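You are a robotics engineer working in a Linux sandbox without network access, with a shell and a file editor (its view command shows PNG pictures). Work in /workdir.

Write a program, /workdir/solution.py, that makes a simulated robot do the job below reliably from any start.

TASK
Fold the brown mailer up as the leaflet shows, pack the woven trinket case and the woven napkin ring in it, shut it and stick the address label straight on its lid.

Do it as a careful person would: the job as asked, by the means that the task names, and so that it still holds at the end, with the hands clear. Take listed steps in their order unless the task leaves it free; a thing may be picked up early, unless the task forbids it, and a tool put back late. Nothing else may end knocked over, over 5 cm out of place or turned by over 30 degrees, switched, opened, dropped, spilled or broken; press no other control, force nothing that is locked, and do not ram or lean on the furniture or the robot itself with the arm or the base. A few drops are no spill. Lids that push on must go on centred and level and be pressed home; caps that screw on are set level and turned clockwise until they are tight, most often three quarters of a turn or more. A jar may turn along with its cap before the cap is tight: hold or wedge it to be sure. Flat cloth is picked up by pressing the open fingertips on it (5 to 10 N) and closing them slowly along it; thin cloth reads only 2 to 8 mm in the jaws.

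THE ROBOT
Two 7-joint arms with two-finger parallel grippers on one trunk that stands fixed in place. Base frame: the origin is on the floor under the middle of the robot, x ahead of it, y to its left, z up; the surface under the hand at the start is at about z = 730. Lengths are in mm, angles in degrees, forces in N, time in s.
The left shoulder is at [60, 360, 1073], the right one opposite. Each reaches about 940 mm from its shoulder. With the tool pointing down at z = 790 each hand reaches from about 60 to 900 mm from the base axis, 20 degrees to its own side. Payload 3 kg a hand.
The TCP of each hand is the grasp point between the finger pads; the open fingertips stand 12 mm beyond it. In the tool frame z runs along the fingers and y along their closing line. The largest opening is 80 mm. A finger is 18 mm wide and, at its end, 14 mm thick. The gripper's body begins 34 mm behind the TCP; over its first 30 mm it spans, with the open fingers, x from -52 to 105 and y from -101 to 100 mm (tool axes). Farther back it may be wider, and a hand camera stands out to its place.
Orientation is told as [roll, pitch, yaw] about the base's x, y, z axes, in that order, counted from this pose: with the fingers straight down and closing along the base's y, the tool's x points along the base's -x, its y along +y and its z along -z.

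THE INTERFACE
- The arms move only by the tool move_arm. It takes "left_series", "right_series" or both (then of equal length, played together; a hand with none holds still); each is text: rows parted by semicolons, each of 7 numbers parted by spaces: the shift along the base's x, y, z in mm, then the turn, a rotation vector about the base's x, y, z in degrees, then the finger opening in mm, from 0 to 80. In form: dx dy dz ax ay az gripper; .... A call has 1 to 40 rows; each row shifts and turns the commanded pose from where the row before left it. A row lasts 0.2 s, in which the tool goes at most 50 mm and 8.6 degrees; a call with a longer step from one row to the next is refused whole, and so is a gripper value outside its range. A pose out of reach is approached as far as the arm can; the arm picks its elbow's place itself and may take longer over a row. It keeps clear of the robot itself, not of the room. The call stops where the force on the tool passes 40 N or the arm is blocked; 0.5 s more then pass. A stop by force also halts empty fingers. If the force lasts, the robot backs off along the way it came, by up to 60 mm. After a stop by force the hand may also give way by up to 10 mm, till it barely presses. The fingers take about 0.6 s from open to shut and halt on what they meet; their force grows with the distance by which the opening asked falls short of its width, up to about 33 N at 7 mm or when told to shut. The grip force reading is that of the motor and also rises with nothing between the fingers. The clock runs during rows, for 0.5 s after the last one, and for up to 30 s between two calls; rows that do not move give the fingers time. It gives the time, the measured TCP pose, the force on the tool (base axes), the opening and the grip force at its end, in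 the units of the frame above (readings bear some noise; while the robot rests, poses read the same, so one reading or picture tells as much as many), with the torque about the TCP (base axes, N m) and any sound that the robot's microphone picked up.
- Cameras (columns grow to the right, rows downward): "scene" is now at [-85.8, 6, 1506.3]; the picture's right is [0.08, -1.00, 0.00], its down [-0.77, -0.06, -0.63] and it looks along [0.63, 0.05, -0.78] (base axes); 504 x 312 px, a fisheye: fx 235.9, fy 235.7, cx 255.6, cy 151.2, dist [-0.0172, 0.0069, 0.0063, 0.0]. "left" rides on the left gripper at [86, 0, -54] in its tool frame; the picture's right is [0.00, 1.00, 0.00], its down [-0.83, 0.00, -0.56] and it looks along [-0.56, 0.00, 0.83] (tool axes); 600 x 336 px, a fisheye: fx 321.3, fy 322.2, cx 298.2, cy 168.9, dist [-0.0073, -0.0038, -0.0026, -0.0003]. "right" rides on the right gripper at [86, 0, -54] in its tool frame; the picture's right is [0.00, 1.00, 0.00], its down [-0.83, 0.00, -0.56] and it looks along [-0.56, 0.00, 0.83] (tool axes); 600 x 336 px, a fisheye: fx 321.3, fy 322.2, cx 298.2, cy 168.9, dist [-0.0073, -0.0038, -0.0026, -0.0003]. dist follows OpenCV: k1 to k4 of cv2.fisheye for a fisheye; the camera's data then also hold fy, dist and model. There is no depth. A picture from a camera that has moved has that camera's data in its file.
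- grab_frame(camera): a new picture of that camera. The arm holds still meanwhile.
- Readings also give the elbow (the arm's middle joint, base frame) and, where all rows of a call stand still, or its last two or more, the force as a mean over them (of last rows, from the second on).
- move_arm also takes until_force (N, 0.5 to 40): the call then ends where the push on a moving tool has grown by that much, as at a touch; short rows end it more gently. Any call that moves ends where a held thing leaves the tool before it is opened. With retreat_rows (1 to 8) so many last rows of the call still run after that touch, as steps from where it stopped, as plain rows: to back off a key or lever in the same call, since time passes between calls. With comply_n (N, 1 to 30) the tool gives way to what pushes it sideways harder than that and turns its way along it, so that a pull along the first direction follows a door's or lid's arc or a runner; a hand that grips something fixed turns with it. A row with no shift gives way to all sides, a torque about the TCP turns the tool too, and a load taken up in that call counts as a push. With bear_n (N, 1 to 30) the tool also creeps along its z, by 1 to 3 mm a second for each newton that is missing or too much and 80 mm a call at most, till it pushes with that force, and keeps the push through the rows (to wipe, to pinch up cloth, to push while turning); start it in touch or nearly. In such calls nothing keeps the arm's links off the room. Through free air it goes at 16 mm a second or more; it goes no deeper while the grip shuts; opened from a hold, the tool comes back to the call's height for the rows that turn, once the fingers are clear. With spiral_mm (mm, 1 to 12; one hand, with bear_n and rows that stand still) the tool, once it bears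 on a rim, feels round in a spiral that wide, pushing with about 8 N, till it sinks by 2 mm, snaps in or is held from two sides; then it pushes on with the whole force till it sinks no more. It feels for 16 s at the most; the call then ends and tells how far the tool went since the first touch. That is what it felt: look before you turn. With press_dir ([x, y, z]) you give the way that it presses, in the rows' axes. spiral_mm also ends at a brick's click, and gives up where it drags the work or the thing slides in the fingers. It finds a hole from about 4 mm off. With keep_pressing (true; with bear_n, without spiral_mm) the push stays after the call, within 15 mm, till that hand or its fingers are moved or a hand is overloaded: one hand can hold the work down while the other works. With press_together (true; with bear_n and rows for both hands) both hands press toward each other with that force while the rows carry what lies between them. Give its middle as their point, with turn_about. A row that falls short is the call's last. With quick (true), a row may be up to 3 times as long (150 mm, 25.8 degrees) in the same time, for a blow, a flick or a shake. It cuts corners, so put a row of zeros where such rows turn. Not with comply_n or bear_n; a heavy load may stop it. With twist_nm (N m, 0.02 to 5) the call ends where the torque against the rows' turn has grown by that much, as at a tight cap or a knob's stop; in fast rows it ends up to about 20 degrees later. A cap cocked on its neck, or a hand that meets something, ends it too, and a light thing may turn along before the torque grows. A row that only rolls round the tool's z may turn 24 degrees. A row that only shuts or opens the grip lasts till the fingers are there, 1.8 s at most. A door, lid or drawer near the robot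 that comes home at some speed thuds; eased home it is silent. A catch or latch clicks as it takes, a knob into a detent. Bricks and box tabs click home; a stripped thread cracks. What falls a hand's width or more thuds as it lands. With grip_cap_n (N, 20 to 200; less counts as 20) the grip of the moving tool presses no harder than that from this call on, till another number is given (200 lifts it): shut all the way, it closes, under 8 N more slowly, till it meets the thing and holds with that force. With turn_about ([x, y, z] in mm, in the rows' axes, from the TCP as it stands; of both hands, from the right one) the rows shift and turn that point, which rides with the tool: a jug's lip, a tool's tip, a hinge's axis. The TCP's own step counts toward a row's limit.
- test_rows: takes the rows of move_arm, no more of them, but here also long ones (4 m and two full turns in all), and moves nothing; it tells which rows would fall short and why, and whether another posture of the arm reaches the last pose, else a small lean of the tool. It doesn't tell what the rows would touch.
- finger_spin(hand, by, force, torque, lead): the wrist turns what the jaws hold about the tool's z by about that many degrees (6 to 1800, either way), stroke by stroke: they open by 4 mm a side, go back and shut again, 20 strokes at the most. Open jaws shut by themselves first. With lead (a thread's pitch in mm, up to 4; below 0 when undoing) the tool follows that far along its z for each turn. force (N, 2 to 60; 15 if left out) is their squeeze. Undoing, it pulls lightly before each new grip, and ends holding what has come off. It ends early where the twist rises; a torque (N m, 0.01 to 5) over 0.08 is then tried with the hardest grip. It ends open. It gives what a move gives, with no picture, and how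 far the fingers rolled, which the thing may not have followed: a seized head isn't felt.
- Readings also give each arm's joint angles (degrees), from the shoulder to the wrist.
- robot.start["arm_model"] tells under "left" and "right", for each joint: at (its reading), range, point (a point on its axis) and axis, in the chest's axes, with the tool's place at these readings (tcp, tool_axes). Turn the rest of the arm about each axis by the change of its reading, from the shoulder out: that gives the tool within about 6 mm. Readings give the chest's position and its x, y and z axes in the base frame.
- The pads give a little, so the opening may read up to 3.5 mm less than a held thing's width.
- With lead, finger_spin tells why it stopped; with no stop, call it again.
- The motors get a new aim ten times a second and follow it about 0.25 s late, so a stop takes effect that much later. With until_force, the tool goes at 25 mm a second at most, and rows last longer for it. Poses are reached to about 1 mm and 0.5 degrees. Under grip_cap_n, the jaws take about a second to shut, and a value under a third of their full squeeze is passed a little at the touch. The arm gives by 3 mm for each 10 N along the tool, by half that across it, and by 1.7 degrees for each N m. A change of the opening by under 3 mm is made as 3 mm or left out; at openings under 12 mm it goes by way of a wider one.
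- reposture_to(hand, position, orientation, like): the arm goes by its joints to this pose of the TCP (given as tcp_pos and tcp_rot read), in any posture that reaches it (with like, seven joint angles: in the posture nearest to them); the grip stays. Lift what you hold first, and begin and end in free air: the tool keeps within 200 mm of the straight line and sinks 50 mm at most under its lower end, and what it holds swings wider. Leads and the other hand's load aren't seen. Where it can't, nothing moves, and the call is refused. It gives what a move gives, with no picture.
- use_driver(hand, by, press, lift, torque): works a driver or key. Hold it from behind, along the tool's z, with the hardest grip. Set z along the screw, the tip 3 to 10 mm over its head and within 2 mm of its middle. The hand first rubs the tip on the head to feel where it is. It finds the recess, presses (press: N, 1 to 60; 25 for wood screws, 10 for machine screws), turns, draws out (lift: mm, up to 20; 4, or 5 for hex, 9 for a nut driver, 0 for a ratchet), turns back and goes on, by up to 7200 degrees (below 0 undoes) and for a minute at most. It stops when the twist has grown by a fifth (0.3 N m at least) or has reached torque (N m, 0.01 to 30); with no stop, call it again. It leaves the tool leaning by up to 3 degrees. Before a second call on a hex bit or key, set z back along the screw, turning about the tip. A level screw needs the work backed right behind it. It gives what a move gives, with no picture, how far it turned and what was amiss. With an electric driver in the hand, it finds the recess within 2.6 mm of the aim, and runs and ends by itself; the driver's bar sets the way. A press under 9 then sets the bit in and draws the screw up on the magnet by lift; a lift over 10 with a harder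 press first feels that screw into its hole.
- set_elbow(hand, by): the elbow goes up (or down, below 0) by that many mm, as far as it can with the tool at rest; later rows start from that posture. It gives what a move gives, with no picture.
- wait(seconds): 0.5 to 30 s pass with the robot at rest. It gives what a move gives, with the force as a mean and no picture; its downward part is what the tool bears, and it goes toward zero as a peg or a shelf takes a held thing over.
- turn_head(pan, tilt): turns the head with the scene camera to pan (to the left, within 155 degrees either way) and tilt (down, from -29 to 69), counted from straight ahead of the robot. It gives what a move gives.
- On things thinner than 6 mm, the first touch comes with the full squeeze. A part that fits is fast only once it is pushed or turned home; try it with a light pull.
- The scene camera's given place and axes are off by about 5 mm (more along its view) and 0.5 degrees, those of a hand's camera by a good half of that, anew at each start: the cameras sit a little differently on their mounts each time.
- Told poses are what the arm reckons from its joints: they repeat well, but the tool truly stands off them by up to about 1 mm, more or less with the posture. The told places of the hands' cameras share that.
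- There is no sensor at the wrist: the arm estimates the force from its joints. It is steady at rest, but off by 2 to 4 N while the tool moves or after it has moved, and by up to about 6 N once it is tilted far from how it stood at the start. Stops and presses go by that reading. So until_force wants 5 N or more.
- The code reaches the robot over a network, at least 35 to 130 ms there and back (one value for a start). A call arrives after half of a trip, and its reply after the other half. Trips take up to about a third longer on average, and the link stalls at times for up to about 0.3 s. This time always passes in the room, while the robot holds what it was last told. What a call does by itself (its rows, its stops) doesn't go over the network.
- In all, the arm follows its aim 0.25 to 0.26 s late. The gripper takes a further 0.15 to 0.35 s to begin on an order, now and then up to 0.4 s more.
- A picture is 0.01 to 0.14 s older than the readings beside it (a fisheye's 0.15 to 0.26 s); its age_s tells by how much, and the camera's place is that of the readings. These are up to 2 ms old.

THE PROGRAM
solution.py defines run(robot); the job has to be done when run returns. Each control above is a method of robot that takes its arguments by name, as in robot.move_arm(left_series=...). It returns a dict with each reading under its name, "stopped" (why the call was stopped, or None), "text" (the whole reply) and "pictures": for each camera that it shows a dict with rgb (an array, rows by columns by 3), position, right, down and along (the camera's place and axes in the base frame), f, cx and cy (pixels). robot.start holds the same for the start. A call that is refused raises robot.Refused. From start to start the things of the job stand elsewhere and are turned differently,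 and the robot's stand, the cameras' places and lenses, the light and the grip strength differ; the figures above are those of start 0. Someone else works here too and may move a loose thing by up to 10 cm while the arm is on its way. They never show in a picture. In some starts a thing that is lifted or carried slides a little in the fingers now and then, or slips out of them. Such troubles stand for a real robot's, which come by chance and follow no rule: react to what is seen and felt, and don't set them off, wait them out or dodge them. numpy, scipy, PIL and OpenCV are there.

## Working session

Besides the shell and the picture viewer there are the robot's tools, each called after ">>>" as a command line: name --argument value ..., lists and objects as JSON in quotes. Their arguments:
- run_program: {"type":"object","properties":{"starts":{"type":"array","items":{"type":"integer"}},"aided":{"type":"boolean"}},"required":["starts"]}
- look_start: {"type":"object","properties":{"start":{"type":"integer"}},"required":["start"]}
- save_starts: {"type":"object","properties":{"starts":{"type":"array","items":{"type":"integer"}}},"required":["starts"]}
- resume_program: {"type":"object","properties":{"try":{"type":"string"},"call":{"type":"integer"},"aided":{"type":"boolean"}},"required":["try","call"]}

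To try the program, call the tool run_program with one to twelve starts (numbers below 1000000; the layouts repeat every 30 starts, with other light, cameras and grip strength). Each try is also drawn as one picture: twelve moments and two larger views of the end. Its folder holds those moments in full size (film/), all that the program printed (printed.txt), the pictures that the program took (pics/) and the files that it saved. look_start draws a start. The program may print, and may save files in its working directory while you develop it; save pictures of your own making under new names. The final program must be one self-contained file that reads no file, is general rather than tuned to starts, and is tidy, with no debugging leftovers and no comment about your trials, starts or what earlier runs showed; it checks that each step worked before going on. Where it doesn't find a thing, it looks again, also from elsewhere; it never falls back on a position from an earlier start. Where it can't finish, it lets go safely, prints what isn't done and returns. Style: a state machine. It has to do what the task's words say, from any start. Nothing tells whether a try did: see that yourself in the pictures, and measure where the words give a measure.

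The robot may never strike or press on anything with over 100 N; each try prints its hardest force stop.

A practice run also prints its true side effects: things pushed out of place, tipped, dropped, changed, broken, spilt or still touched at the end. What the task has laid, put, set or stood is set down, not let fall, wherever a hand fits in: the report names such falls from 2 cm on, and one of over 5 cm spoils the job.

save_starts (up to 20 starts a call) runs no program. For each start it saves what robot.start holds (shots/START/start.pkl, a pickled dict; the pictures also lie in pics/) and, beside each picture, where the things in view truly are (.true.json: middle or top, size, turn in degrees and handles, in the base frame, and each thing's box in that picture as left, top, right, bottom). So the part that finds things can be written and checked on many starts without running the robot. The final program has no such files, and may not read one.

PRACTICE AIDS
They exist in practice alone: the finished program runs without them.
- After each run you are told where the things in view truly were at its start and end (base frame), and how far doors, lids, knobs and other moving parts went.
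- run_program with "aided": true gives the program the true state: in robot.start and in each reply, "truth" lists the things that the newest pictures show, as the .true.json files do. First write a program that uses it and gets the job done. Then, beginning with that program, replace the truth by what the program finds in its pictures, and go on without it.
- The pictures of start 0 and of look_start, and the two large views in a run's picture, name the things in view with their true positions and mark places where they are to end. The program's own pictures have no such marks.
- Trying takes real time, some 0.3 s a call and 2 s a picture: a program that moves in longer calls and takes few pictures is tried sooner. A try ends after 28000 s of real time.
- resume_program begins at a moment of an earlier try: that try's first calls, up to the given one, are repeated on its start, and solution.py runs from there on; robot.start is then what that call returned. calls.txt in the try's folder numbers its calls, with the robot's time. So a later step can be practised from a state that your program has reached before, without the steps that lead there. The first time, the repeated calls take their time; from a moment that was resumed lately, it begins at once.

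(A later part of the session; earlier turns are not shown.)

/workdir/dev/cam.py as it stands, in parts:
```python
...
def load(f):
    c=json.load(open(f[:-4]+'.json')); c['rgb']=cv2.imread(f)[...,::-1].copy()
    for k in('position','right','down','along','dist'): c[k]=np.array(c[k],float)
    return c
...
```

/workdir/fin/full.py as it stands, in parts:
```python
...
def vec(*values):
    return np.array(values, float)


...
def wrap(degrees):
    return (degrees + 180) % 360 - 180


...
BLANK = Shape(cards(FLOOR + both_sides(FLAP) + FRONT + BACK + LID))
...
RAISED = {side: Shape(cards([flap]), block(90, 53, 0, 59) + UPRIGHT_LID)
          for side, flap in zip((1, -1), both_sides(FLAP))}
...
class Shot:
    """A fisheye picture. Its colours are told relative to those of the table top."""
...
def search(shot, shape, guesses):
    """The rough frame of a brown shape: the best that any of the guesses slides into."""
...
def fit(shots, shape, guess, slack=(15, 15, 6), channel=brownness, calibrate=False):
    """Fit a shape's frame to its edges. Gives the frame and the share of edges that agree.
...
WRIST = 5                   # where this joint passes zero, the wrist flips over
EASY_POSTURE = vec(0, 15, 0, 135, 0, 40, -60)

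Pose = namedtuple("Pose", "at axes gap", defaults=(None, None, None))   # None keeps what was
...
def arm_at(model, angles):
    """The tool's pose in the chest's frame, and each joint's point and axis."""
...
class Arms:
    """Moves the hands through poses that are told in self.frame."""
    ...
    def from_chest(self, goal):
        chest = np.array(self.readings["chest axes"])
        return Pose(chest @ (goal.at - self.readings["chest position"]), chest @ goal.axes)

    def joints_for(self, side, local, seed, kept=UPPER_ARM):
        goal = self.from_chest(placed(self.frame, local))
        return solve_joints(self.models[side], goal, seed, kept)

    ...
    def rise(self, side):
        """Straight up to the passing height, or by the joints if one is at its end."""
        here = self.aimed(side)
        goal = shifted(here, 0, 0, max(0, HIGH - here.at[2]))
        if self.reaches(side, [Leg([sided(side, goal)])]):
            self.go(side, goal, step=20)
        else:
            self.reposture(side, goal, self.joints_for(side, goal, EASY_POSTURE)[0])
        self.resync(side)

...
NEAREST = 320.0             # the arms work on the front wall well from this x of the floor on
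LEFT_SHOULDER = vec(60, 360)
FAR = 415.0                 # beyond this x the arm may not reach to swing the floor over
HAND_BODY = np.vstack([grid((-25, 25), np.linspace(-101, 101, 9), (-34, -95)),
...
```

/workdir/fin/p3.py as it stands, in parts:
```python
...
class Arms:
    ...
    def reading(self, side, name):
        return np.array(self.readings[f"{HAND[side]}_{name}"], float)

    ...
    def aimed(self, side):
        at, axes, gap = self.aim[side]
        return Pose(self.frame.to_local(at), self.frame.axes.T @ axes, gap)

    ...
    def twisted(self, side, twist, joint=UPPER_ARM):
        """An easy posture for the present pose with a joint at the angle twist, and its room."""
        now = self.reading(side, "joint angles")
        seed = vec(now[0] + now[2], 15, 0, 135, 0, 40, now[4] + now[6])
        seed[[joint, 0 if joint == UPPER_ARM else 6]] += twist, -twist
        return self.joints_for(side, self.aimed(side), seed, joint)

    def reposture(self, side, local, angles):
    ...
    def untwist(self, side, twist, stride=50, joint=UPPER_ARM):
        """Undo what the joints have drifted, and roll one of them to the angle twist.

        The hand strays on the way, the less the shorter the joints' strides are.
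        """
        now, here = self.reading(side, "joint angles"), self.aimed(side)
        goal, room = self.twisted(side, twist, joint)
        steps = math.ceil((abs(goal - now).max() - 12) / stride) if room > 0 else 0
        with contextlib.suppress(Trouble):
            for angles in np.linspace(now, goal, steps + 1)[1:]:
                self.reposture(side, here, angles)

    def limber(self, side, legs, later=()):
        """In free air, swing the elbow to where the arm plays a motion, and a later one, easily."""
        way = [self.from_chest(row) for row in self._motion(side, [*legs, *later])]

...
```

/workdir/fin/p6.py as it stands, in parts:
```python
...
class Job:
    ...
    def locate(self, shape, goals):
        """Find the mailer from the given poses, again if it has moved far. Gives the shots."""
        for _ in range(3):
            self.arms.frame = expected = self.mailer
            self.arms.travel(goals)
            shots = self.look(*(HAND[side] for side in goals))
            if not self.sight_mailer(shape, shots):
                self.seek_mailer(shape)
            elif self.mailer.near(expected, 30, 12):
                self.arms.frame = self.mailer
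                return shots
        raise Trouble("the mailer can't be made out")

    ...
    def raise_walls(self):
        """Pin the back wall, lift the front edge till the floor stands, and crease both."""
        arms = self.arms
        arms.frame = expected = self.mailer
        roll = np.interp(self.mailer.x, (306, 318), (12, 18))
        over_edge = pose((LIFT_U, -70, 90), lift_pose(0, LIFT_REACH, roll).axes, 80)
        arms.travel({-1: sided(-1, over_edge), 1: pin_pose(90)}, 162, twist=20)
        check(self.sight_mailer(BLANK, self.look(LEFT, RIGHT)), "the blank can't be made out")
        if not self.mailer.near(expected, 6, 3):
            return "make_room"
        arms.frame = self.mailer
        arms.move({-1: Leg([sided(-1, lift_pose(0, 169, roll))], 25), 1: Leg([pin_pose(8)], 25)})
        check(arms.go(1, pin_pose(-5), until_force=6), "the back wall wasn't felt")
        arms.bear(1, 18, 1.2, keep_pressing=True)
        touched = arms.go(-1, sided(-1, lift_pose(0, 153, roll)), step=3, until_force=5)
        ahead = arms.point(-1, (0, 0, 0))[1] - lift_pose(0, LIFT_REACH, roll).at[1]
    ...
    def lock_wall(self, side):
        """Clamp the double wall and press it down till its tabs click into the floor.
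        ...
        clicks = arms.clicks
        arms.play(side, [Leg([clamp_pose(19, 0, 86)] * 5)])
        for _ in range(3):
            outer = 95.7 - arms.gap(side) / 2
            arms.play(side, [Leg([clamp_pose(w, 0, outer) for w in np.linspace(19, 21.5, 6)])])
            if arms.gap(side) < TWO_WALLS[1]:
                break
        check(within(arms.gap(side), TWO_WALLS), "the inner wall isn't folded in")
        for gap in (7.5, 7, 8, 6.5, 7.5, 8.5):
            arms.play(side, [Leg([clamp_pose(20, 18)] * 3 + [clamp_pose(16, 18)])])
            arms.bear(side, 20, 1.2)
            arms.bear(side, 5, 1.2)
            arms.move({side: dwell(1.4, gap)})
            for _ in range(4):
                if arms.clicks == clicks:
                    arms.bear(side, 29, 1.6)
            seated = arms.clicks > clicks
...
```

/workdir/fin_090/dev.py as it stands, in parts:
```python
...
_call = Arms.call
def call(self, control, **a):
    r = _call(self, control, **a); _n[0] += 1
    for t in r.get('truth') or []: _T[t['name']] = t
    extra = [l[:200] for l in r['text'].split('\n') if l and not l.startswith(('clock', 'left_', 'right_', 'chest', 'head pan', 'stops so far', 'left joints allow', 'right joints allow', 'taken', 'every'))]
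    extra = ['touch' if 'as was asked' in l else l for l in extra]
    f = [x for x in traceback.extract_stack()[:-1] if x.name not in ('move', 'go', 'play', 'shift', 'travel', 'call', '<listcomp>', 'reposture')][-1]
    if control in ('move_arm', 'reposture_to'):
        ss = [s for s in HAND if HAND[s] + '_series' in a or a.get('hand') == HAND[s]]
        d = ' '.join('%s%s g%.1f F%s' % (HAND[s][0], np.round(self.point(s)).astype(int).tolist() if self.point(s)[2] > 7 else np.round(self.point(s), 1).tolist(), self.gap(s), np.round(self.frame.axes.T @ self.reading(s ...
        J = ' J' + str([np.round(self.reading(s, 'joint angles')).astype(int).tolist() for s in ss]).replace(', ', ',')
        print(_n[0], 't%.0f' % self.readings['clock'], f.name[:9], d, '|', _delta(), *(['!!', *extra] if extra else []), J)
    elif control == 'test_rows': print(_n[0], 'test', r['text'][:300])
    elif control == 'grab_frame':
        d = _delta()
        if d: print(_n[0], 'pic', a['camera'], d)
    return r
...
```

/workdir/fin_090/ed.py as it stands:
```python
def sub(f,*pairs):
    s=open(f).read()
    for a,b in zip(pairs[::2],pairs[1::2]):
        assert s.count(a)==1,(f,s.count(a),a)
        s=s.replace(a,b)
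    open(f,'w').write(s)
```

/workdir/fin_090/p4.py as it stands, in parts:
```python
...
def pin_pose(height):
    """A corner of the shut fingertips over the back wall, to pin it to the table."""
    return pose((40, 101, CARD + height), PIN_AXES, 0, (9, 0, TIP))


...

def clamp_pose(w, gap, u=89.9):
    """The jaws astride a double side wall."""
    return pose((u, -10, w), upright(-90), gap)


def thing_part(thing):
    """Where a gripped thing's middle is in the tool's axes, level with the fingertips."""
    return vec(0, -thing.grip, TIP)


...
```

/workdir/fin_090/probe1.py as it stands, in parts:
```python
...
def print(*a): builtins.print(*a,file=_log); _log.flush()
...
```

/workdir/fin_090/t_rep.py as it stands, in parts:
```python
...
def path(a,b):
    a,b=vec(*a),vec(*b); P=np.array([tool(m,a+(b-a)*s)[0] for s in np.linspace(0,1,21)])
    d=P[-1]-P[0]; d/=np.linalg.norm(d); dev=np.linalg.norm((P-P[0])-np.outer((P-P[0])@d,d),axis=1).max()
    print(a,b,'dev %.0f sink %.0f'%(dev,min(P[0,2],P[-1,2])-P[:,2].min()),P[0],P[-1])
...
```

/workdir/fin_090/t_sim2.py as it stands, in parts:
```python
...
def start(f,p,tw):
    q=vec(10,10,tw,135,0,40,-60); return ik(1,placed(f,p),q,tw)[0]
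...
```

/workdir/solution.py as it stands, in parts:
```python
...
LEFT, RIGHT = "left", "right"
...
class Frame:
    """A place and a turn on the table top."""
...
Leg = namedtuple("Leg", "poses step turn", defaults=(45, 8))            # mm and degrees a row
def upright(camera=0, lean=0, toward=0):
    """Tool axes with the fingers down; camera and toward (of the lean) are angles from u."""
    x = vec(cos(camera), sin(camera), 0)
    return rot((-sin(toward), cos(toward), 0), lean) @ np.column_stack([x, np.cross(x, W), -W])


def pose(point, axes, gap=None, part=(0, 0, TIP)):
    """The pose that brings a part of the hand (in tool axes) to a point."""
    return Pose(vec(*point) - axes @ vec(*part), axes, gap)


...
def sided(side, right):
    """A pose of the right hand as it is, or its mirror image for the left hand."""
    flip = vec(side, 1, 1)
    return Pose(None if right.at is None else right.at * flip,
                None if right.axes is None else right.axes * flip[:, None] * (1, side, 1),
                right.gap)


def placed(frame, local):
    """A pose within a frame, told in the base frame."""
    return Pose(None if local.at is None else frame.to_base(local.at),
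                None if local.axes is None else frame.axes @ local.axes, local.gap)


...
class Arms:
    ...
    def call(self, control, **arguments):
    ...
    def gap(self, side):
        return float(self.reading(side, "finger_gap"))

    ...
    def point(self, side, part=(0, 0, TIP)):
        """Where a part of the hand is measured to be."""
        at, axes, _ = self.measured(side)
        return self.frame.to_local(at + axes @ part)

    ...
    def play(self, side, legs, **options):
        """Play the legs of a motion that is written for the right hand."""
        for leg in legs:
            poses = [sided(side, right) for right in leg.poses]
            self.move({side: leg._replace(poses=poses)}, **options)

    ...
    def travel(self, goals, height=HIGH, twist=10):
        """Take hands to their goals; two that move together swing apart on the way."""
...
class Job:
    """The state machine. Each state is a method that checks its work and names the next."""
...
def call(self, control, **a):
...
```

```bash
cd /workdir/runs; sed -n '95,150p' 090_start113/calls.txt | tr '\n' ';'; echo; ls 090_start113/pics | tail -8; python3 - <<'E'
import json,glob
for f in sorted(glob.glob('/workdir/runs/090_start113/pics/1*right.json')): print(f[-16:], {k:v for k,v in json.load(open(f)).items() if k in('position','along')})
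E
sed -n '/== right_ears/,/== left_wall/p' 091_start107/log.txt | cut -c1-200 | sed -n '1,60p'
```

```text
95 139.1 s move_arm;96 144.5 s move_arm;97 147.8 s move_arm;98 149.9 s move_arm;99 152.5 s move_arm;100 159.1 s move_arm;101 161.4 s move_arm;102 164.3 s move_arm;103 168.9 s move_arm;104 174.4 s move_arm;105 176.3 s move_arm;106 177.2 s move_arm;107 178.0 s move_arm;108 178.8 s reposture_to;109 179.6 s reposture_to;110 180.4 s reposture_to;111 181.2 s reposture_to;112 182.6 s move_arm;113 183.7 s wait;114 183.7 s grab_frame;115 184.9 s move_arm;116 185.0 s test_rows;117 186.2 s reposture_to;118 186.2 s test_rows;119 187.1 s reposture_to;120 187.1 s test_rows;121 187.9 s reposture_to;122 188.0 s test_rows;123 188.7 s reposture_to;124 188.8 s test_rows;125 189.5 s reposture_to;126 189.6 s test_rows;127 190.3 s reposture_to;128 190.4 s test_rows;129 191.1 s reposture_to;130 191.2 s test_rows;131 192.0 s reposture_to;132 193.1 s move_arm;133 194.2 s move_arm;134 194.3 s test_rows;135 195.8 s move_arm;136 195.9 s test_rows;137 196.7 s reposture_to;138 196.7 s test_rows;139 197.5 s reposture_to;140 197.5 s test_rows;141 198.3 s reposture_to;142 198.3 s test_rows;143 199.1 s reposture_to;144 199.1 s test_rows;145 199.9 s reposture_to;146 199.9 s test_rows;147 200.7 s reposture_to;148 200.7 s test_rows;149 201.5 s reposture_to;150 201.5 s test_rows;
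077_left.json
077_left.png
078_right.json
078_right.png
114_right.json
114_right.png
144_right.json
144_right.png
s/114_right.json {'position': [500.1, -65.7, 987.7], 'along': [0.0028, 0.4397, -0.8981]}
s/144_right.json {'position': [502.9, -62.8, 988.4], 'along': [-0.0046, 0.4398, -0.8981]}
== right_ears call 81 t129 cpu4 [-24  23  26 156 -15   0 -75] [   2  -21   16  164   35   37 -102]
82 t131 locate_he r[199,-10,180] g79.8 F[0,-3,-1] |   J[[12,21,32,115,-21,54,-34]]
   fit 84 R1 ['right'] q0.68 [510.4 213.4 -89.7] moved [-3.4  0.4  0.3] err [-1.4 -0.6  0.3]
   ease -45 18
   ease -30 13
   ease -15 4
   ease 0 -4
   ease 15 -6
   ease 30 -6
   ease 45 -7
   ease 60 -6
85 t135 untwist r[203,-12,180] g79.8 F[-1,-3,-1] |   J[[33,18,9,117,-11,51,-41]]
86 t137 untwist r[203,-11,180] g79.8 F[-1,-2,0] |   J[[62,20,-22,116,1,51,-50]]
87 t138 untwist r[203,-11,180] g79.8 F[-2,-2,-1] |   J[[81,24,-41,116,12,52,-57]]
88 test every row is in reach
89 t139 fold_ears l[-63,-53,29] g2.7 F[-2,-3,18] |   J[[-23,23,26,155,-15,0,-75]]
90 t141 fold_ears r[172,66,37] g36.1 F[0,-2,1] |   J[[44,42,-10,107,80,35,-123]]
91 t146 fold_ears r[68,6,33] g36.1 F[0,-2,0] | back=73 RbackEar=118  J[[55,45,-4,103,99,13,-88]]
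92 t150 fold_ears r[165,21,32] g0.0 F[0,0,1] | RbackEar=58  J[[76,45,-32,114,55,23,-7]]
93 t151 fold_ears r[105,19,27] g0.0 F[0,-1,2] | back=69 RbackEar=92  J[[79,51,-33,105,53,27,1]]
94 t153 fold_ears r[74,40,28] g0.0 F[-3,-3,1] | back=58 RbackEar=148  J[[77,55,-34,96,50,31,6]]
95 t160 fold_ears r[74,39,28] g0.0 F[-2,-2,1] |   J[[77,55,-34,96,50,31,6]]
   holder 2.7 [-0.1  1.9 16. ] [-0.2 -0.2 -0.1]
96 t162 fold_ears r[161,1,70] g0.0 F[-2,-1,2] | RbackEar=87  J[[82,40,-37,118,53,25,-4]]
97 t166 fold_ears r[124,-129,26] g80.0 F[-1,-1,2] | back=63  J[[63,32,-4,126,72,13,-100]]
98 t170 fold_ears r[68,-75,27] g80.0 F[-1,-1,1] | mailer[513,213,732,-89,0] RfrontEar=155  J[[66,40,-11,113,60,20,-88]]
99 t176 fold_ears r[68,-75,27] g80.0 F[-2,-1,1] |   J[[66,40,-10,113,60,20,-88]]
100 t177 fold_ears r[135,-71,30] g80.0 F[-1,-3,2] | RfrontEar=91  J[[59,34,-7,122,65,18,-99]]
101 t178 fold_ears r[160,-71,110] g80.0 F[0,-1,3] |   J[[64,21,-15,130,54,23,-90]]
102 t179 fold_ears l[-63,-53,28] g2.7 F[-2,2,2] |   J[[-24,23,26,156,-15,-1,-75]]
103 t181 locate_he r[199,-8,181] g80.0 F[-3,0,3] |   J[[77,23,-37,116,10,52,-56]]
105 pic right mailer[510,212,732,-90,0]
   fit 105 R1 ['right'] q0.92 [510.  213.7 -89.8] moved [-0.3 -0.4 -0. ] err [-1.7  0.   0.2]
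   brown 0.0
== left_ears call 105 t182 cpu6 [-23  23  26 156 -15   0 -75] [ 77  23 -37 116  10  52 -56]
106 t183 hold_fron r[148,-60,148] g39.9 F[-2,1,1] |   J[[75,19,-27,128,27,27,-64]]
107 t185 untwist r[148,-62,148] g39.9 F[0,-3,2] |   J[[27,18,20,130,-4,24,-42]]
108 test every row is in reach
109 t186 hold_fron r[79,-57,83] g39.9 F[0,-2,1] |   J[[36,33,15,116,-11,22,-33]]
110 t187 hold_fron r[68,-54,27] g39.9 F[1,-3,0] |   J[[38,41,12,112,-13,18,-31]]
111 t189 hold_fron r[68,-54,27] g2.7 F[0,-3,-1] |   J[[39,41,12,112,-13,18,-31]]
112 t190 hold_fron r[68,-54,27] g2.7 F[2,-4,6] |   J[[39,41,12,112,-13,18,-31]]
113 t191 let_go l[-63,-53,27] g39.9 F[-3,2,0] |   J[[-23,23,26,155,-15,0,-75]]
114 t192 let_go l[-75,-54,97] g39.9 F[0,1,-1] |   J[[-60,11,64,159,-2,11,-85]]
115 t193 locate_he l[-201,-10,180] g79.8 F[-2,2,0] |   J[[-73,-10,69,148,2,35,-95]]
   fit 117 L1 ['left'] q0.71 [510.7 210.  -89.7] moved [3.7 0.7 0. ] err [3.  0.7 0.3]
   ease -45 10
   ease -30 10
   ease -15 10
   ease 0 10
   ease 15 9
   ease 30 8
   ease 45 7
   ease 60 4
118 t197 untwist l[-204,-11,180] g79.8 F[-1,3,0] |   J[[-51,-5,46,148,-8,35,-88]]
119 t198 untwist l[-203,-10,180] g79.8 F[0,2,0] |   J[[-35,-4,30,148,-11,35,-86]]
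120 t200 untwist l[-204,-10,180] g79.8 F[0,2,1] |   J[[-11,-3,6,148,-13,36,-84]]
121 test every row is in reach
122 t200 fold_ears r[64,-54,27] g2.7 F[1,-7,12] |   J[[39,42,12,112,-14,18,-31]]
123 t203 fold_ears l[-171,66,37] g36.1 F[-1,2,0] |   J[[-16,32,5,124,49,45,-143]]
```

View /workdir/runs/090_start113/film.png

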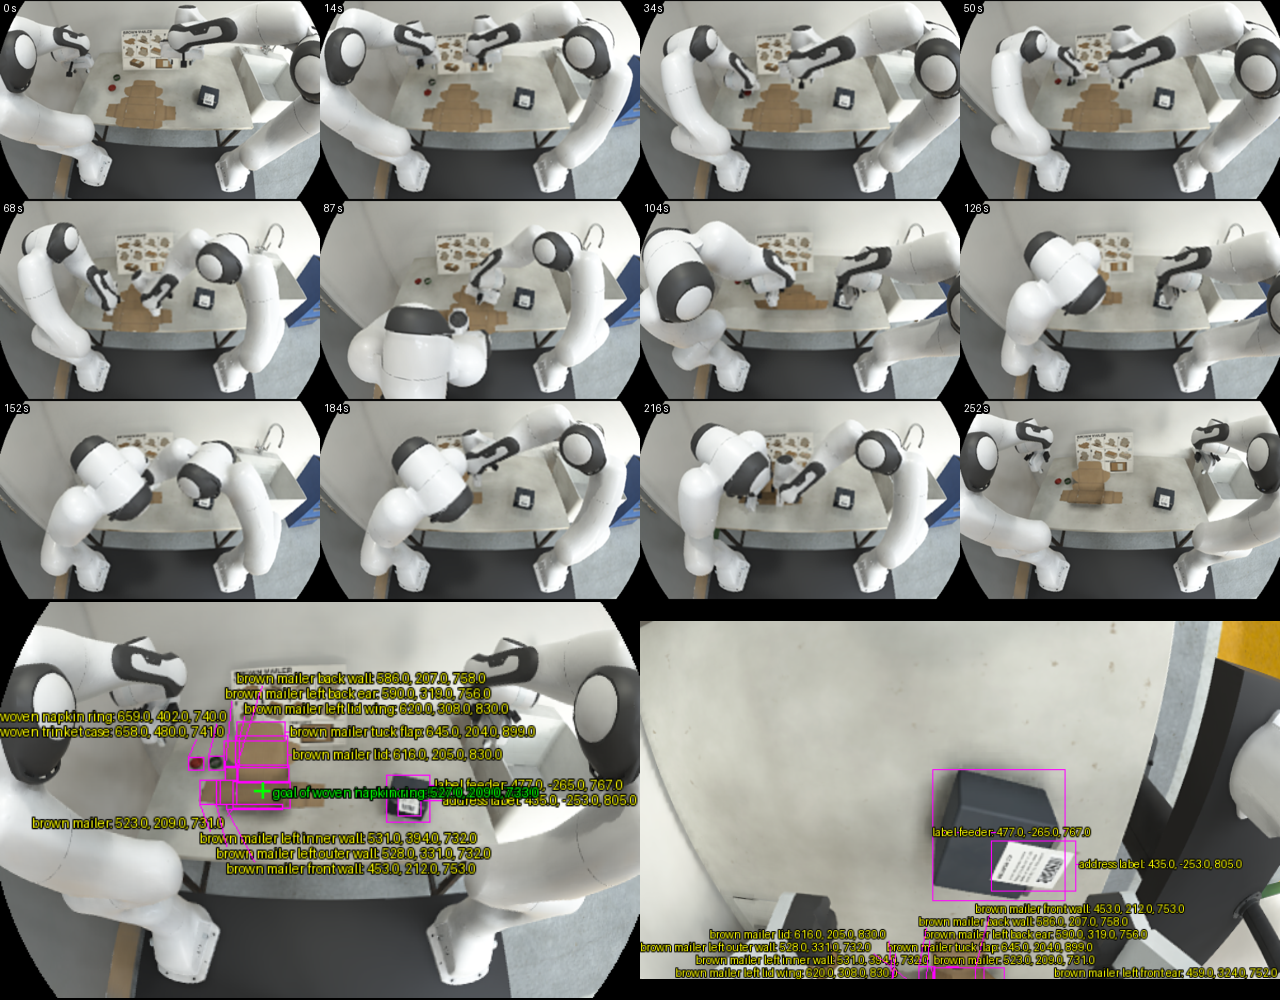

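```bash
cd /workdir; sed -n '56,66p' runs/091_start113/calls.txt; cd fin; cat > /tmp/e1.py <<'E'
from ed import sub
sub('p3.py', '''        The hand strays on the way, the less the shorter the joints' strides are.
        """
        now, here = self.reading(side, "joint angles"), self.aimed(side)
        goal, room = self.twisted(side, twist, joint)
        steps = math.ceil((abs(goal - now).max() - 12) / stride) if room > 0 else 0
        with contextlib.suppress(Trouble):
            for angles in np.linspace(now, goal, steps + 1)[1:]:
                self.reposture(side, here, angles)
''', '''        The hand strays on the way, the less the shorter the joints' strides are.
        """
        here = self.aimed(side)
        goal, room = self.twisted(side, twist, joint)
        for size in (stride, stride / 2, stride / 4) if room > 0 else ():
            now = self.reading(side, "joint angles")
            steps = math.ceil((abs(goal - now).max() - 12) / size)
            with contextlib.suppress(Trouble):
                for angles in np.linspace(now, goal, max(steps, 0) + 1)[1:]:
                    self.reposture(side, here, angles)
                return
''')
sub('dev.py', '''    r = _call(self, control, **a); _n[0] += 1
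''', '''    try: r = _call(self, control, **a)
    except Trouble as e: print('   REFUSED', str(e)[:300], np.round(a.get('like', 0))); raise
    _n[0] += 1
''')
E
PYTHONPATH=. python3 /tmp/e1.py; ./mk; cat >> ../solution.py <<'E'

def run(robot):
    job = Job(robot); arms = job.arms
    arms.frame = Frame(364, 60.3, -89.8)
    print(arms.reading(-1, 'joint angles'), arms.twisted(-1, 20))
    arms.untwist(-1, 20)
    print(arms.reading(-1, 'joint angles'))
E
```

```text
56 75.9 s wait
57 76.0 s grab_frame
58 76.0 s grab_frame
59 80.3 s move_arm
60 82.5 s move_arm
61 83.9 s reposture_to
62 85.1 s wait
63 85.1 s grab_frame
64 85.2 s grab_frame
65 86.6 s move_arm
66 87.8 s move_arm
```

>>> resume_program --try "091_start113" --call 61

```text
start 113: the program ran to its end; ended at 91 s after 5 calls; force stops 0; side effects: none; picture: runs/092_start113/film.png
truly, at the start (base frame, mm): brown mailer middle [376.0, 154.0, 731.0], turned -90.0 degrees; woven trinket case middle [546.0, 373.0, 741.0], turned 39.0 degrees; brown mailer inside top [380.0, 154.0, 733.0], turned -90.0 degrees; woven napkin ring middle [648.0, 365.0, 740.0], turned -64.0 degrees; address label middle [435.0, -253.0, 805.0], turned -105.0 degrees; brown mailer left inner wall middle [375.0, 338.0, 731.0], turned to 0.0 degrees (shut 90.0, open 0.0); brown mailer right inner wall middle [377.0, -31.0, 731.0], turned to 0.0 degrees (shut 90.0, open 0.0); brown mailer right back ear middle [455.0, 41.0, 731.0], turned to 0.0 degrees (shut 90.0, open 0.0); brown mailer left wall top middle [375.0, 307.0, 731.0], turned to -0.0 degrees (shut 90.0, open 0.0); brown mailer right wall top middle [377.0, 0.0, 731.0], turned to -0.0 degrees (shut 90.0, open 0.0); brown mailer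 right lid wing middle [535.0, 51.0, 731.0], turned to 0.0 degrees (shut 90.0, open 0.0); label feeder middle [477.0, -265.0, 767.0], turned -105.0 degrees; brown mailer right outer wall middle [376.0, 32.0, 731.0], turned to -0.0 degrees (shut 90.0, open 0.0); brown mailer left back ear middle [454.0, 266.0, 731.0], turned to 0.0 degrees (shut 90.0, open 0.0); brown mailer left outer wall middle [375.0, 276.0, 731.0], turned to -0.0 degrees (shut 90.0, open 0.0); brown mailer left lid wing middle [534.0, 257.0, 731.0], turned to 0.0 degrees (shut 90.0, open 0.0)
truly, at the end (base frame, mm): brown mailer middle [365.0, 62.0, 732.0], turned -90.0 degrees; woven trinket case middle [659.0, 480.0, 741.0], turned 40.0 degrees; brown mailer inside top [369.0, 62.0, 733.0], turned -90.0 degrees; woven napkin ring middle [660.0, 401.0, 740.0], turned -69.0 degrees; address label middle [435.0, -253.0, 805.0], turned -105.0 degrees; brown mailer left front ear middle [286.0, 174.0, 732.0], turned to 0.0 degrees (shut 90.0, open 0.0); brown mailer back wall middle [445.0, 62.0, 732.0], turned to -0.0 degrees (shut 90.0, open 0.0); brown mailer front wall middle [285.0, 62.0, 731.0], turned to -0.0 degrees (shut 90.0, open 0.0); brown mailer right back ear middle [443.0, -51.0, 732.0], turned to 0.0 degrees (shut 90.0, open 0.0); brown mailer lid middle [523.0, 62.0, 732.0], turned to -0.0 degrees (shut 90.0, open 0.0); brown mailer right lid wing middle [524.0, -41.0, 732.0], turned to 0.0 degrees (shut 90.0, open 0.0); brown mailer left outer wall middle [365.0, 184.0, 731.0], turned to -0.0 degrees (shut 90.0, open 0.0); brown mailer left wall top middle [365.0, 216.0, 732.0], turned to 0.1 degrees (shut 90.0, open 0.0); brown mailer right outer wall middle [365.0, -60.0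, 732.0], turned to 0.0 degrees (shut 90.0, open 0.0); brown mailer left inner wall middle [365.0, 247.0, 732.0], turned to 0.0 degrees (shut 90.0, open 0.0); brown mailer tuck flap middle [598.0, 62.0, 731.0], turned to 0.0 degrees (shut 90.0, open 0.0)
truly, parts that move: brown mailer left inner wall turns from 90 (shut) to 0 (open) degrees: 0 at the start, 0 to 0 on the way, 0 at the end; brown mailer right inner wall turns from 90 (shut) to 0 (open) degrees: 0 at the start, 0 to 0 on the way, 0 at the end; brown mailer right back ear turns from 90 (shut) to 0 (open) degrees: 0 at the start, 0 to 0 on the way, 0 at the end; brown mailer left wall top turns from 90 (shut) to 0 (open) degrees: -0 at the start, -0 to 0.1 on the way, 0.1 at the end; brown mailer right wall top turns from 90 (shut) to 0 (open) degrees: -0 at the start, -0 to -0 on the way, 0 at the end; brown mailer right lid wing turns from 90 (shut) to 0 (open) degrees: 0 at the start, 0 to 0 on the way, 0 at the end; brown mailer right outer wall turns from 90 (shut) to 0 (open) degrees: -0 at the start, -0 to -0 on the way, 0 at the end; brown mailer left back ear turns from 90 (shut) to 0 (open) degrees: 0 at the start, 0 to 0 on the way, 0 at the end
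```

```bash
cd /workdir/runs; cat $(ls -d 092*)/log.txt | cut -c1-400
```

```text
[-27.  -38.1 105.  165.5  64.   19.6 -72.1] (array([ 24.8,  -1.9,  19.1, 165.5, -64.1,  19.8,  17. ]), np.float64(8.466004628231248))
1 t86 untwist l[-68,-70,90] g79.9 F[-2,2,1] |   J[[-30,-22,96,171,17,8,-39]]
   REFUSED reposture_to was refused: it found no way there; nothing moved [  8. -14.  48. 165. -21.  20. -13.]
2 t88 untwist l[-68,-70,90] g79.9 F[-1,2,2] |   J[[-30,-16,84,170,-24,8,-11]]
3 t90 untwist l[-68,-69,90] g79.9 F[1,0,-2] |   J[[-7,-3,51,166,-62,18,16]]
4 t91 untwist l[-68,-70,90] g79.9 F[0,0,-2] |   J[[18,-2,26,166,-64,20,17]]
[ 17.7  -2.   26.3 165.5 -63.8  19.7  16.8]
```

```bash
cd /workdir/fin; cat > /tmp/e1.py <<'E'
from ed import sub
sub('p3.py', '''        now = self.reading(side, "joint angles")
        seed = vec(now[0] + now[2], 15, 0, 135, 0, 40, now[4] + now[6])
''', '''        at, axes, _ = self.aim[side]
        x, y = at[:2] - SHOULDER * (1, -side)
        inward, camera = side * np.degrees(np.arctan2((y, axes[1, 0]), (x, axes[0, 0])))
        seed = EASY_POSTURE + (inward, 0, 0, 0, 0, 0, inward - wrap(camera + 90) - 90)
''')
sub('p3.py', 'EASY_POSTURE = vec(0, 15, 0, 135, 0, 40, -60)', 'SHOULDER = vec(60, 360)     # the left one\nEASY_POSTURE = vec(0, 15, 0, 135, 0, 40, 0)')
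sub('p3.py', "self.reposture(side, goal, self.joints_for(side, goal, EASY_POSTURE)[0])", "self.reposture(side, goal, self.joints_for(side, goal, self.twisted(side, 0)[0])[0])")
sub('p5.py', 'LEFT_SHOULDER = vec(60, 360)\n', '', 'LEFT_SHOULDER', 'SHOULDER')
E
PYTHONPATH=. python3 /tmp/e1.py; ./mk; grep -n "def wrap" -A3 p1.py; cat t_ease.py | head -30
cat > t_seed.py <<'E'
import pickle,glob,re,sys,random
src=open('full.py').read().replace('print(','(lambda *a:0)(')
exec(src)
np.set_printoptions(precision=0,suppress=True,linewidth=200)
st=pickle.load(open(sorted(glob.glob('/workdir/shots/*/start.pkl'))[0],'rb'))
class R: start=st
A=Arms(R)
cases=[]
for f in sum([glob.glob('/workdir/runs/%s_start*/log.txt'%r) for r in ('087','088','089','091')],[]):
    last={}
    for l in open(f):
        m=re.search(r' J(\[\[.*\]\])',l)
        if not m: continue
        J=eval(m.group(1)); hs=re.findall(r' ([lr])\[-?[\d.]+,',l.split('|')[0])
        for h,j in zip(hs,J):
            s=1 if h=='r' else -1
            if ' untwist ' in l and s in last and not last[s][1]: cases.append((f.split('/')[-2],l.split()[0],s,last[s][0],j))
            last[s]=(j,' untwist ' in l)
print(len(cases))
n=0
for f,k,s,j,after in cases:
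    j=vec(*j)
    (at,axes,_),_=arm_at(A.models[s],j)
    ch=np.array(st['chest axes'])
    A.aim[s]=Pose(ch.T@at+st['chest position'],ch.T@axes,0)
    new,room=A.twisted(s,10)
    seed=vec(j[0]+j[2]-10,15,10,135,0,40,j[4]+j[6])
    old,room0=A.joints_for(s,A.aimed(s),seed)
    if abs(new-old).max()>8: n+=1; print(f,k,s,j,'old',old,round(room0),'new',new,round(room))
print(n)
E
time python3 t_seed.py
```

```text
43:def wrap(degrees):
44-    return (degrees + 180) % 360 - 180
45-
46-
exec(open('t_dls2.py').read().split("if __name__=='__main__':\n  for name")[0])
import time
for name,side in (('ears',1),('ears',-1),('wall',1),('wall',-1),('wingL',-1)):
    m=S['arm_model'][HAND[side]]; print(name,side)
    for x,y in ((431,30),(441,78),(440,200),(500,168),(520,270),(577,100)):
        f=Frame(x,y,-90); rows=[Pose(r.at-(0,0,1073),r.axes) for r in rows_of(f,side,*M[name],step=45)]; t=time.time()
        print('  ',x,y,' '.join('%d:%3d'%(tw,ease_along(m,rows,start_j(m,f,side,M[name][0],tw))) for tw in range(-45,61,15)),'%.1fs'%(time.time()-t))
586
0
real	0m20.903s
user	0m20.970s
sys	0m0.048s
```

```bash
cd /workdir/fin; cat > t_107.py <<'E'
import json,glob
from PIL import Image
src=open('full.py').read().replace('print(','(lambda *a:0)(')
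exec(src)
D='/workdir/runs/090_start107/pics/'
def pic(n):
    d=json.load(open(D+n+'.json')); d['rgb']=np.array(Image.open(D+n+'.png').convert('RGB')); return d
shots=[Shot(n[4:],pic(n),None) for n in ('011_left','012_right','018_left','019_right')]
fits=[fit(pair,BLANK,Frame(429,20,-110),calibrate=True) for pair in (shots[::2],shots[1::2])]
print([(f.x,f.y,f.yaw,q) for f,q in fits]); M={s.camera:s.mount for s in shots}; print(M)
for n,s in (('174_left',-1),('224_right',1)):
    f,q=fit([Shot(n[4:],pic(n),M[n[4:]])],RAISED[s],Frame(511,211,-89.7),slack=(5,3,2)); print(n,f.x,f.y,f.yaw,q)
import pickle; pickle.dump(M,open('/tmp/m107.pkl','wb'))
E
python3 t_107.py; sed -n '203,210p' ../runs/090_start107/calls.txt
```

```text
[(429.52863658023557, 17.70304497117905, -110.19671572163145, 0.9410801963993454), (428.9915742359943, 21.10363604879782, -110.39774123161556, 0.9658703071672355)]
{'left': array([-0.58721344,  1.51404535,  1.95486343, -0.08546023, -0.03971224,
       -0.01421792]), 'right': array([ 0.70154215,  2.89337429, -4.37662075, -0.05884833,  0.12791556,
        0.07254841])}
174_left 512.6879941101794 207.99845597927535 -89.78798169993372 0.9358974358974359
224_right 512.6671643068062 212.52365063202845 -89.275806622079 0.9390243902439024
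203 358.7 s move_arm
204 359.9 s move_arm
205 361.5 s move_arm
206 363.2 s move_arm
207 365.0 s move_arm
208 366.7 s move_arm
209 367.9 s move_arm
210 367.9 s test_rows
```

```bash
cd /workdir/fin; cat > /tmp/e1.py <<'E'
from ed import sub
sub('p4.py', '''def clamp_pose(w, gap, u=89.9):
    """The jaws astride a double side wall."""
    return pose((u, -10, w), upright(-90), gap)
''', '''def clamp_pose(w, gap, u=89.9, lean=0):
    """The jaws astride a double side wall."""
    return pose((u, -10, w), upright(-90, lean), gap)
''')
sub('p6.py', '''        arms.travel({-1: sided(-1, over_edge), 1: pin_pose(90)}, 162, twist=20)
''', '''        arms.travel({-1: sided(-1, over_edge)}, 162, twist=20)
        arms.travel({1: pin_pose(90)}, 162, twist=20)
''')
E
PYTHONPATH=. python3 /tmp/e1.py; ./mk; cat > /tmp/pr107.py <<'E'

def setup(robot):
    job = Job(robot); arms = job.arms
    arms.frame = job.mailer = Frame(512.67, 212.52, -89.28); job.holder = -1
    job.mounts = pickle.load(open('/tmp/m107.pkl', 'rb')) if os.path.exists('/tmp/m107.pkl') else {}
    arms.aim[-1] = arms.aim[-1]._replace(gap=0)
    arms.aim[1] = placed(arms.frame, clamp_pose(19, 0, 86))
    print('start', arms.point(1), arms.gap(1), arms.reading(1, 'wrist_force'), arms.reading(1, 'joint angles'), arms.point(-1), arms.reading(-1, 'wrist_force'))
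    return job, arms
E
cat /tmp/pr107.py >> ../solution.py; cat >> ../solution.py <<'E'
def run(robot):
    job, arms = setup(robot)
    arms.call('grab_frame', camera='scene'); arms.call('grab_frame', camera=LEFT)
    for i in range(8):
        outer = 95.7 - arms.gap(1) / 2
        arms.play(1, [Leg([clamp_pose(w, 0, outer) for w in np.linspace(19, 21.5, 6)])])
        if arms.gap(1) < 11.5: break
    arms.call('grab_frame', camera=RIGHT)
E
```

```text
(no output)
```

>>> resume_program --try "090_start107" --call 205 --aided true

```text
start 107: the program ran to its end; ended at 373 s after 9 calls; force stops 0; side effects: order box front is still touched; order box right side is still touched; order box right inner is still touched; picture: runs/093_start107/film.png
truly, at the start (base frame, mm): brown mailer middle [429.0, 20.0, 731.0], turned -110.0 degrees; woven trinket case middle [578.0, 261.0, 741.0], turned -82.0 degrees; brown mailer inside top [432.0, 19.0, 733.0], turned -110.0 degrees; woven napkin ring middle [471.0, 399.0, 740.0], turned -64.0 degrees; address label middle [529.0, -264.0, 805.0], turned -105.0 degrees; label feeder middle [570.0, -275.0, 767.0], turned -105.0 degrees; leaflet middle [805.0, -45.0, 863.0], turned -95.0 degrees; brown mailer right lid wing middle [542.0, -131.0, 731.0], turned to 0.0 degrees (shut 90.0, open 0.0); brown mailer tuck flap middle [647.0, -61.0, 731.0], turned to -0.0 degrees (shut 90.0, open 0.0); brown mailer left inner wall middle [493.0, 194.0, 731.0], turned to -0.0 degrees (shut 90.0, open 0.0); brown mailer lid middle [577.0, -35.0, 731.0], turned to -0.0 degrees (shut 90.0, open 0.0); brown mailer right back ear middle [463.0, -112.0, 731.0], turned to 0.0 degrees (shut 90.0, open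 0.0); brown mailer left wall top middle [482.0, 165.0, 731.0], turned to -0.0 degrees (shut 90.0, open 0.0); brown mailer left front ear middle [394.0, 153.0, 731.0], turned to -0.0 degrees (shut 90.0, open 0.0); brown mailer left outer wall middle [471.0, 135.0, 731.0], turned to -0.0 degrees (shut 90.0, open 0.0); brown mailer back wall middle [504.0, -8.0, 731.0], turned to -0.0 degrees (shut 90.0, open 0.0)
truly, at the end (base frame, mm): brown mailer middle [513.0, 213.0, 732.0], turned -89.0 degrees; woven napkin ring middle [399.0, 443.0, 740.0], turned -69.0 degrees; brown mailer right inner wall middle [514.0, 126.0, 763.0], turned to 109.6 degrees (shut 90.0, open 0.0); brown mailer right outer wall middle [514.0, 119.0, 760.0], turned to 90.1 degrees (shut 90.0, open 0.0); brown mailer right front ear middle [483.0, 122.0, 760.0], turned to 89.6 degrees (shut 90.0, open 0.0); brown mailer right wall top middle [514.0, 123.0, 790.0], turned to 70.5 degrees (shut 90.0, open 0.0); brown mailer left front ear middle [481.0, 302.0, 760.0], turned to 89.4 degrees (shut 90.0, open 0.0); brown mailer left inner wall middle [511.0, 299.0, 761.0], turned to 88.0 degrees (shut 90.0, open 0.0); brown mailer left outer wall middle [511.0, 306.0, 760.0], turned to 89.5 degrees (shut 90.0, open 0.0); brown mailer left wall top middle [511.0, 303.0, 788.0], turned to 91.2 degrees (shut 90.0, open 0.0); brown mailer front wall middle [459.0, 212.0, 760.0], turned to 86.4 degrees (shut 90.0, open 0.0); brown mailer left back ear middle [541.0, 303.0, 759.0], turned to 89.4 degrees (shut 90.0, open 0.0); brown mailer back wall middle [565.0, 213.0, 760.0], turned to 88.9 degrees (shut 90.0, open 0.0); brown mailer left lid wing middle [565.0, 316.0, 839.0], turned to -0.9 degrees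 (shut 90.0, open 0.0); brown mailer lid middle [565.0, 213.0, 839.0], turned to 0.7 degrees (shut 90.0, open 0.0); brown mailer tuck flap middle [566.0, 213.0, 913.0], turned to 0.0 degrees (shut 90.0, open 0.0)
truly, parts that move: brown mailer right lid wing turns from 90 (shut) to 0 (open) degrees: 0 at the start, 0 to 1 on the way, 1 at the end; brown mailer tuck flap turns from 90 (shut) to 0 (open) degrees: -0 at the start, -0 to -0 on the way, 0 at the end; brown mailer left inner wall turns from 90 (shut) to 0 (open) degrees: -0 at the start, -0 to 119.6 on the way, 88 at the end; brown mailer lid turns from 90 (shut) to 0 (open) degrees: -0 at the start, -0.1 to 5.2 on the way, 0.7 at the end; brown mailer right back ear turns from 90 (shut) to 0 (open) degrees: 0 at the start, 0 to 149.2 on the way, 89.6 at the end; brown mailer left wall top turns from 90 (shut) to 0 (open) degrees: -0 at the start, -0 to 91.7 on the way, 91.2 at the end; brown mailer left front ear turns from 90 (shut) to 0 (open) degrees: -0 at the start, -0 to 159.6 on the way, 89.4 at the end; brown mailer left outer wall turns from 90 (shut) to 0 (open) degrees: -0 at the start, -2.7 to 90.7 on the way, 89.5 at the end
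```

```bash
cd /workdir/runs; cat $(ls -d 093*)/log.txt | cut -c1-400
```

```text
start [ 86.2 -10.6  20.4] 20.4 [-2.8 -0.7  6.6] [ 67.4  48.  -21.1  99.2  26.9  37.3  30.4] [-63.4 -52.1  26.3] [2.3 0.  2.3]
1 pic scene label[529,-264,805,-105,0] mailer[513,211,731,-89,0] front=86 LbackEar=89 LfrontEar=89 Linner=88 Louter=90 Ltop=91 RbackEar=90 RfrontEar=90 Rinner=77 Router=90 Rtop=86 ring[399,443,740,-69,0] case[678,400,741,-81,0]
3 t363 run r[86,-11,21] g19.9 F[3,-1,2] |   J[[67,48,-21,99,27,38,31]]
4 t365 run r[86,-11,21] g19.5 F[3,-1,2] | Rinner=81 Rtop=83  J[[67,48,-21,99,27,38,31]]
5 t367 run r[86,-11,21] g18.9 F[2,-2,2] | Rinner=84  J[[67,48,-21,99,27,37,31]]
6 t369 run r[86,-11,21] g18.3 F[1,-2,1] | Rtop=80  J[[68,48,-21,99,27,37,31]]
7 t371 run r[88,-10,21] g12.6 F[6,-1,1] | Rinner=104 Rtop=70  J[[67,48,-21,99,26,38,31]]
8 t373 run r[90,-11,21] g9.2 F[2,0,1] | Rinner=110  J[[68,48,-21,100,26,38,31]]
9 pic right back=89
```

```bash
cd /workdir/fin; ./mk; cat /tmp/pr107.py >> ../solution.py; cat >> ../solution.py <<'E'
def run(robot):
    job, arms = setup(robot)
    arms.call('grab_frame', camera='scene')
    for i in range(8):
        outer = 95.7 - arms.gap(1) / 2
        arms.play(1, [Leg([clamp_pose(w, 0, outer, lean) for w, lean in zip(np.linspace(19, 21.5, 6), (0, 2, 4, 6, 8, 8))])])
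        if arms.gap(1) < 11.5: break
    arms.play(1, [Leg([clamp_pose(21, 0, 95.7 - arms.gap(1) / 2)], turn=3)])
    arms.call('grab_frame', camera=RIGHT)
E
```

```text
(no output)
```

>>> resume_program --try "090_start107" --call 205 --aided true

```text
start 107: the program ran to its end; ended at 367 s after 5 calls; force stops 0; side effects: order box front is still touched; order box right side is still touched; order box right inner is still touched; picture: runs/094_start107/film.png
truly, at the start (base frame, mm): brown mailer middle [429.0, 20.0, 731.0], turned -110.0 degrees; woven trinket case middle [578.0, 261.0, 741.0], turned -82.0 degrees; brown mailer inside top [432.0, 19.0, 733.0], turned -110.0 degrees; woven napkin ring middle [471.0, 399.0, 740.0], turned -64.0 degrees; address label middle [529.0, -264.0, 805.0], turned -105.0 degrees; label feeder middle [570.0, -275.0, 767.0], turned -105.0 degrees; leaflet middle [805.0, -45.0, 863.0], turned -95.0 degrees; brown mailer right lid wing middle [542.0, -131.0, 731.0], turned to 0.0 degrees (shut 90.0, open 0.0); brown mailer tuck flap middle [647.0, -61.0, 731.0], turned to -0.0 degrees (shut 90.0, open 0.0); brown mailer left inner wall middle [493.0, 194.0, 731.0], turned to -0.0 degrees (shut 90.0, open 0.0); brown mailer lid middle [577.0, -35.0, 731.0], turned to -0.0 degrees (shut 90.0, open 0.0); brown mailer right back ear middle [463.0, -112.0, 731.0], turned to 0.0 degrees (shut 90.0, open 0.0); brown mailer left wall top middle [482.0, 165.0, 731.0], turned to -0.0 degrees (shut 90.0, open 0.0); brown mailer left front ear middle [394.0, 153.0, 731.0], turned to -0.0 degrees (shut 90.0, open 0.0); brown mailer left outer wall middle [471.0, 135.0, 731.0], turned to -0.0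 degrees (shut 90.0, open 0.0); brown mailer back wall middle [504.0, -8.0, 731.0], turned to -0.0 degrees (shut 90.0, open 0.0)
truly, at the end (base frame, mm): brown mailer middle [513.0, 212.0, 732.0], turned -89.0 degrees; woven napkin ring middle [399.0, 443.0, 740.0], turned -69.0 degrees; brown mailer right inner wall middle [514.0, 125.0, 763.0], turned to 101.8 degrees (shut 90.0, open 0.0); brown mailer right outer wall middle [514.0, 119.0, 761.0], turned to 90.1 degrees (shut 90.0, open 0.0); brown mailer right front ear middle [483.0, 122.0, 761.0], turned to 89.6 degrees (shut 90.0, open 0.0); brown mailer right wall top middle [514.0, 122.0, 790.0], turned to 78.6 degrees (shut 90.0, open 0.0); brown mailer left front ear middle [481.0, 302.0, 760.0], turned to 89.4 degrees (shut 90.0, open 0.0); brown mailer left inner wall middle [512.0, 298.0, 761.0], turned to 88.0 degrees (shut 90.0, open 0.0); brown mailer left outer wall middle [512.0, 306.0, 760.0], turned to 89.5 degrees (shut 90.0, open 0.0); brown mailer left wall top middle [512.0, 302.0, 789.0], turned to 91.2 degrees (shut 90.0, open 0.0); brown mailer front wall middle [459.0, 211.0, 760.0], turned to 86.5 degrees (shut 90.0, open 0.0); brown mailer left back ear middle [541.0, 303.0, 759.0], turned to 89.4 degrees (shut 90.0, open 0.0); brown mailer back wall middle [565.0, 213.0, 761.0], turned to 88.9 degrees (shut 90.0, open 0.0); brown mailer left lid wing middle [565.0, 316.0, 839.0], turned to -1.0 degrees (shut 90.0, open 0.0); brown mailer lid middle [565.0, 213.0, 839.0], turned to 0.7 degrees (shut 90.0, open 0.0); brown mailer tuck flap middle [566.0, 213.0, 914.0], turned to 0.0 degrees (shut 90.0, open 0.0)
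truly, parts that move: brown mailer right lid wing turns from 90 (shut) to 0 (open) degrees: 0 at the start, 0 to 0 on the way, 0 at the end; brown mailer tuck flap turns from 90 (shut) to 0 (open) degrees: -0 at the start, -0 to -0 on the way, 0 at the end; brown mailer left inner wall turns from 90 (shut) to 0 (open) degrees: -0 at the start, -0 to 88 on the way, 88 at the end; brown mailer lid turns from 90 (shut) to 0 (open) degrees: -0 at the start, -0 to 0.7 on the way, 0.7 at the end; brown mailer right back ear turns from 90 (shut) to 0 (open) degrees: 0 at the start, 0 to 0 on the way, 0 at the end; brown mailer left wall top turns from 90 (shut) to 0 (open) degrees: -0 at the start, -0 to 91.3 on the way, 91.2 at the end; brown mailer left front ear turns from 90 (shut) to 0 (open) degrees: -0 at the start, -0 to 89.4 on the way, 89.4 at the end; brown mailer left outer wall turns from 90 (shut) to 0 (open) degrees: -0 at the start, -0 to 89.5 on the way, 89.5 at the end
```

```bash
cd /workdir/runs; cat $(ls -d 094*)/log.txt | cut -c1-400
```

```text
start [ 86.2 -10.6  20.4] 20.4 [-2.8 -0.7  6.6] [ 67.4  48.  -21.1  99.2  26.9  37.3  30.4] [-63.4 -52.1  26.3] [2.3 0.  2.3]
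1 pic scene mailer[513,211,731,-89,0] back=89 front=86 LbackEar=89 LfrontEar=89 Linner=88 Louter=90 Ltop=91 RfrontEar=90 Rinner=77 Router=90 Rtop=86 ring[399,443,740,-69,0]
2 t364 run r[88,-10,21] g12.0 F[4,0,2] | Rinner=106 Rtop=71  J[[63,46,-16,103,32,31,24]]
3 t366 run r[90,-11,20] g10.7 F[-2,-2,0] | Rinner=112  J[[63,45,-16,104,32,30,24]]
4 t367 run r[90,-11,21] g9.2 F[2,-1,2] | Rinner=102 Rtop=78  J[[67,48,-21,100,26,37,31]]
```

```bash
cd /workdir/fin; cat > /tmp/e1.py <<'E'
from ed import sub
sub('p4.py', '''def thing_part(thing):''', '''def ease_inner_wall(gap, lean):
    """Draw the shut jaws upward. Leaning, they lift the inner wall's tabs off the floor."""
    u = 95.7 - gap / 2
    return [Leg([*(clamp_pose(19 + 2.5 * share, 0, u, lean * share) for share in np.linspace(0, 1, 6)),
                 clamp_pose(21.5, 0, u)], turn=3)]


def thing_part(thing):''')
sub('p4.py', '''    return [Leg([*(clamp_pose(19 + 2.5 * share, 0, u, lean * share) for share in np.linspace(0, 1, 6)),
                 clamp_pose(21.5, 0, u)], turn=3)]
''', '''    rising = [clamp_pose(19 + 2.5 * share, 0, u, lean * share) for share in np.linspace(0, 1, 6)]
    return [Leg([*rising, clamp_pose(21.5, 0, u)], turn=3)]
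''')
sub('p6.py', '''        for _ in range(3):
            outer = 95.7 - arms.gap(side) / 2
            arms.play(side, [Leg([clamp_pose(w, 0, outer) for w in np.linspace(19, 21.5, 6)])])
''', '''        for lean in (0, 8, 0, 8, 0, 11, 0, 11, 0):
            arms.play(side, ease_inner_wall(arms.gap(side), lean))
''', 'for gap in (7.5, 7, 8, 6.5, 7.5, 8.5):', 'for gap in (7.5, 7, 8, 6.5, 7.5, 8.5) * 2:')
E
PYTHONPATH=. python3 /tmp/e1.py; ./mk; cat /tmp/pr107.py >> ../solution.py; cat >> ../solution.py <<'E'
def run(robot):
    job, arms = setup(robot)
    arms.call('grab_frame', camera='scene')
    print(job.lock_wall(1))
    arms.call('grab_frame', camera=RIGHT)
E
```

```text
(no output)
```

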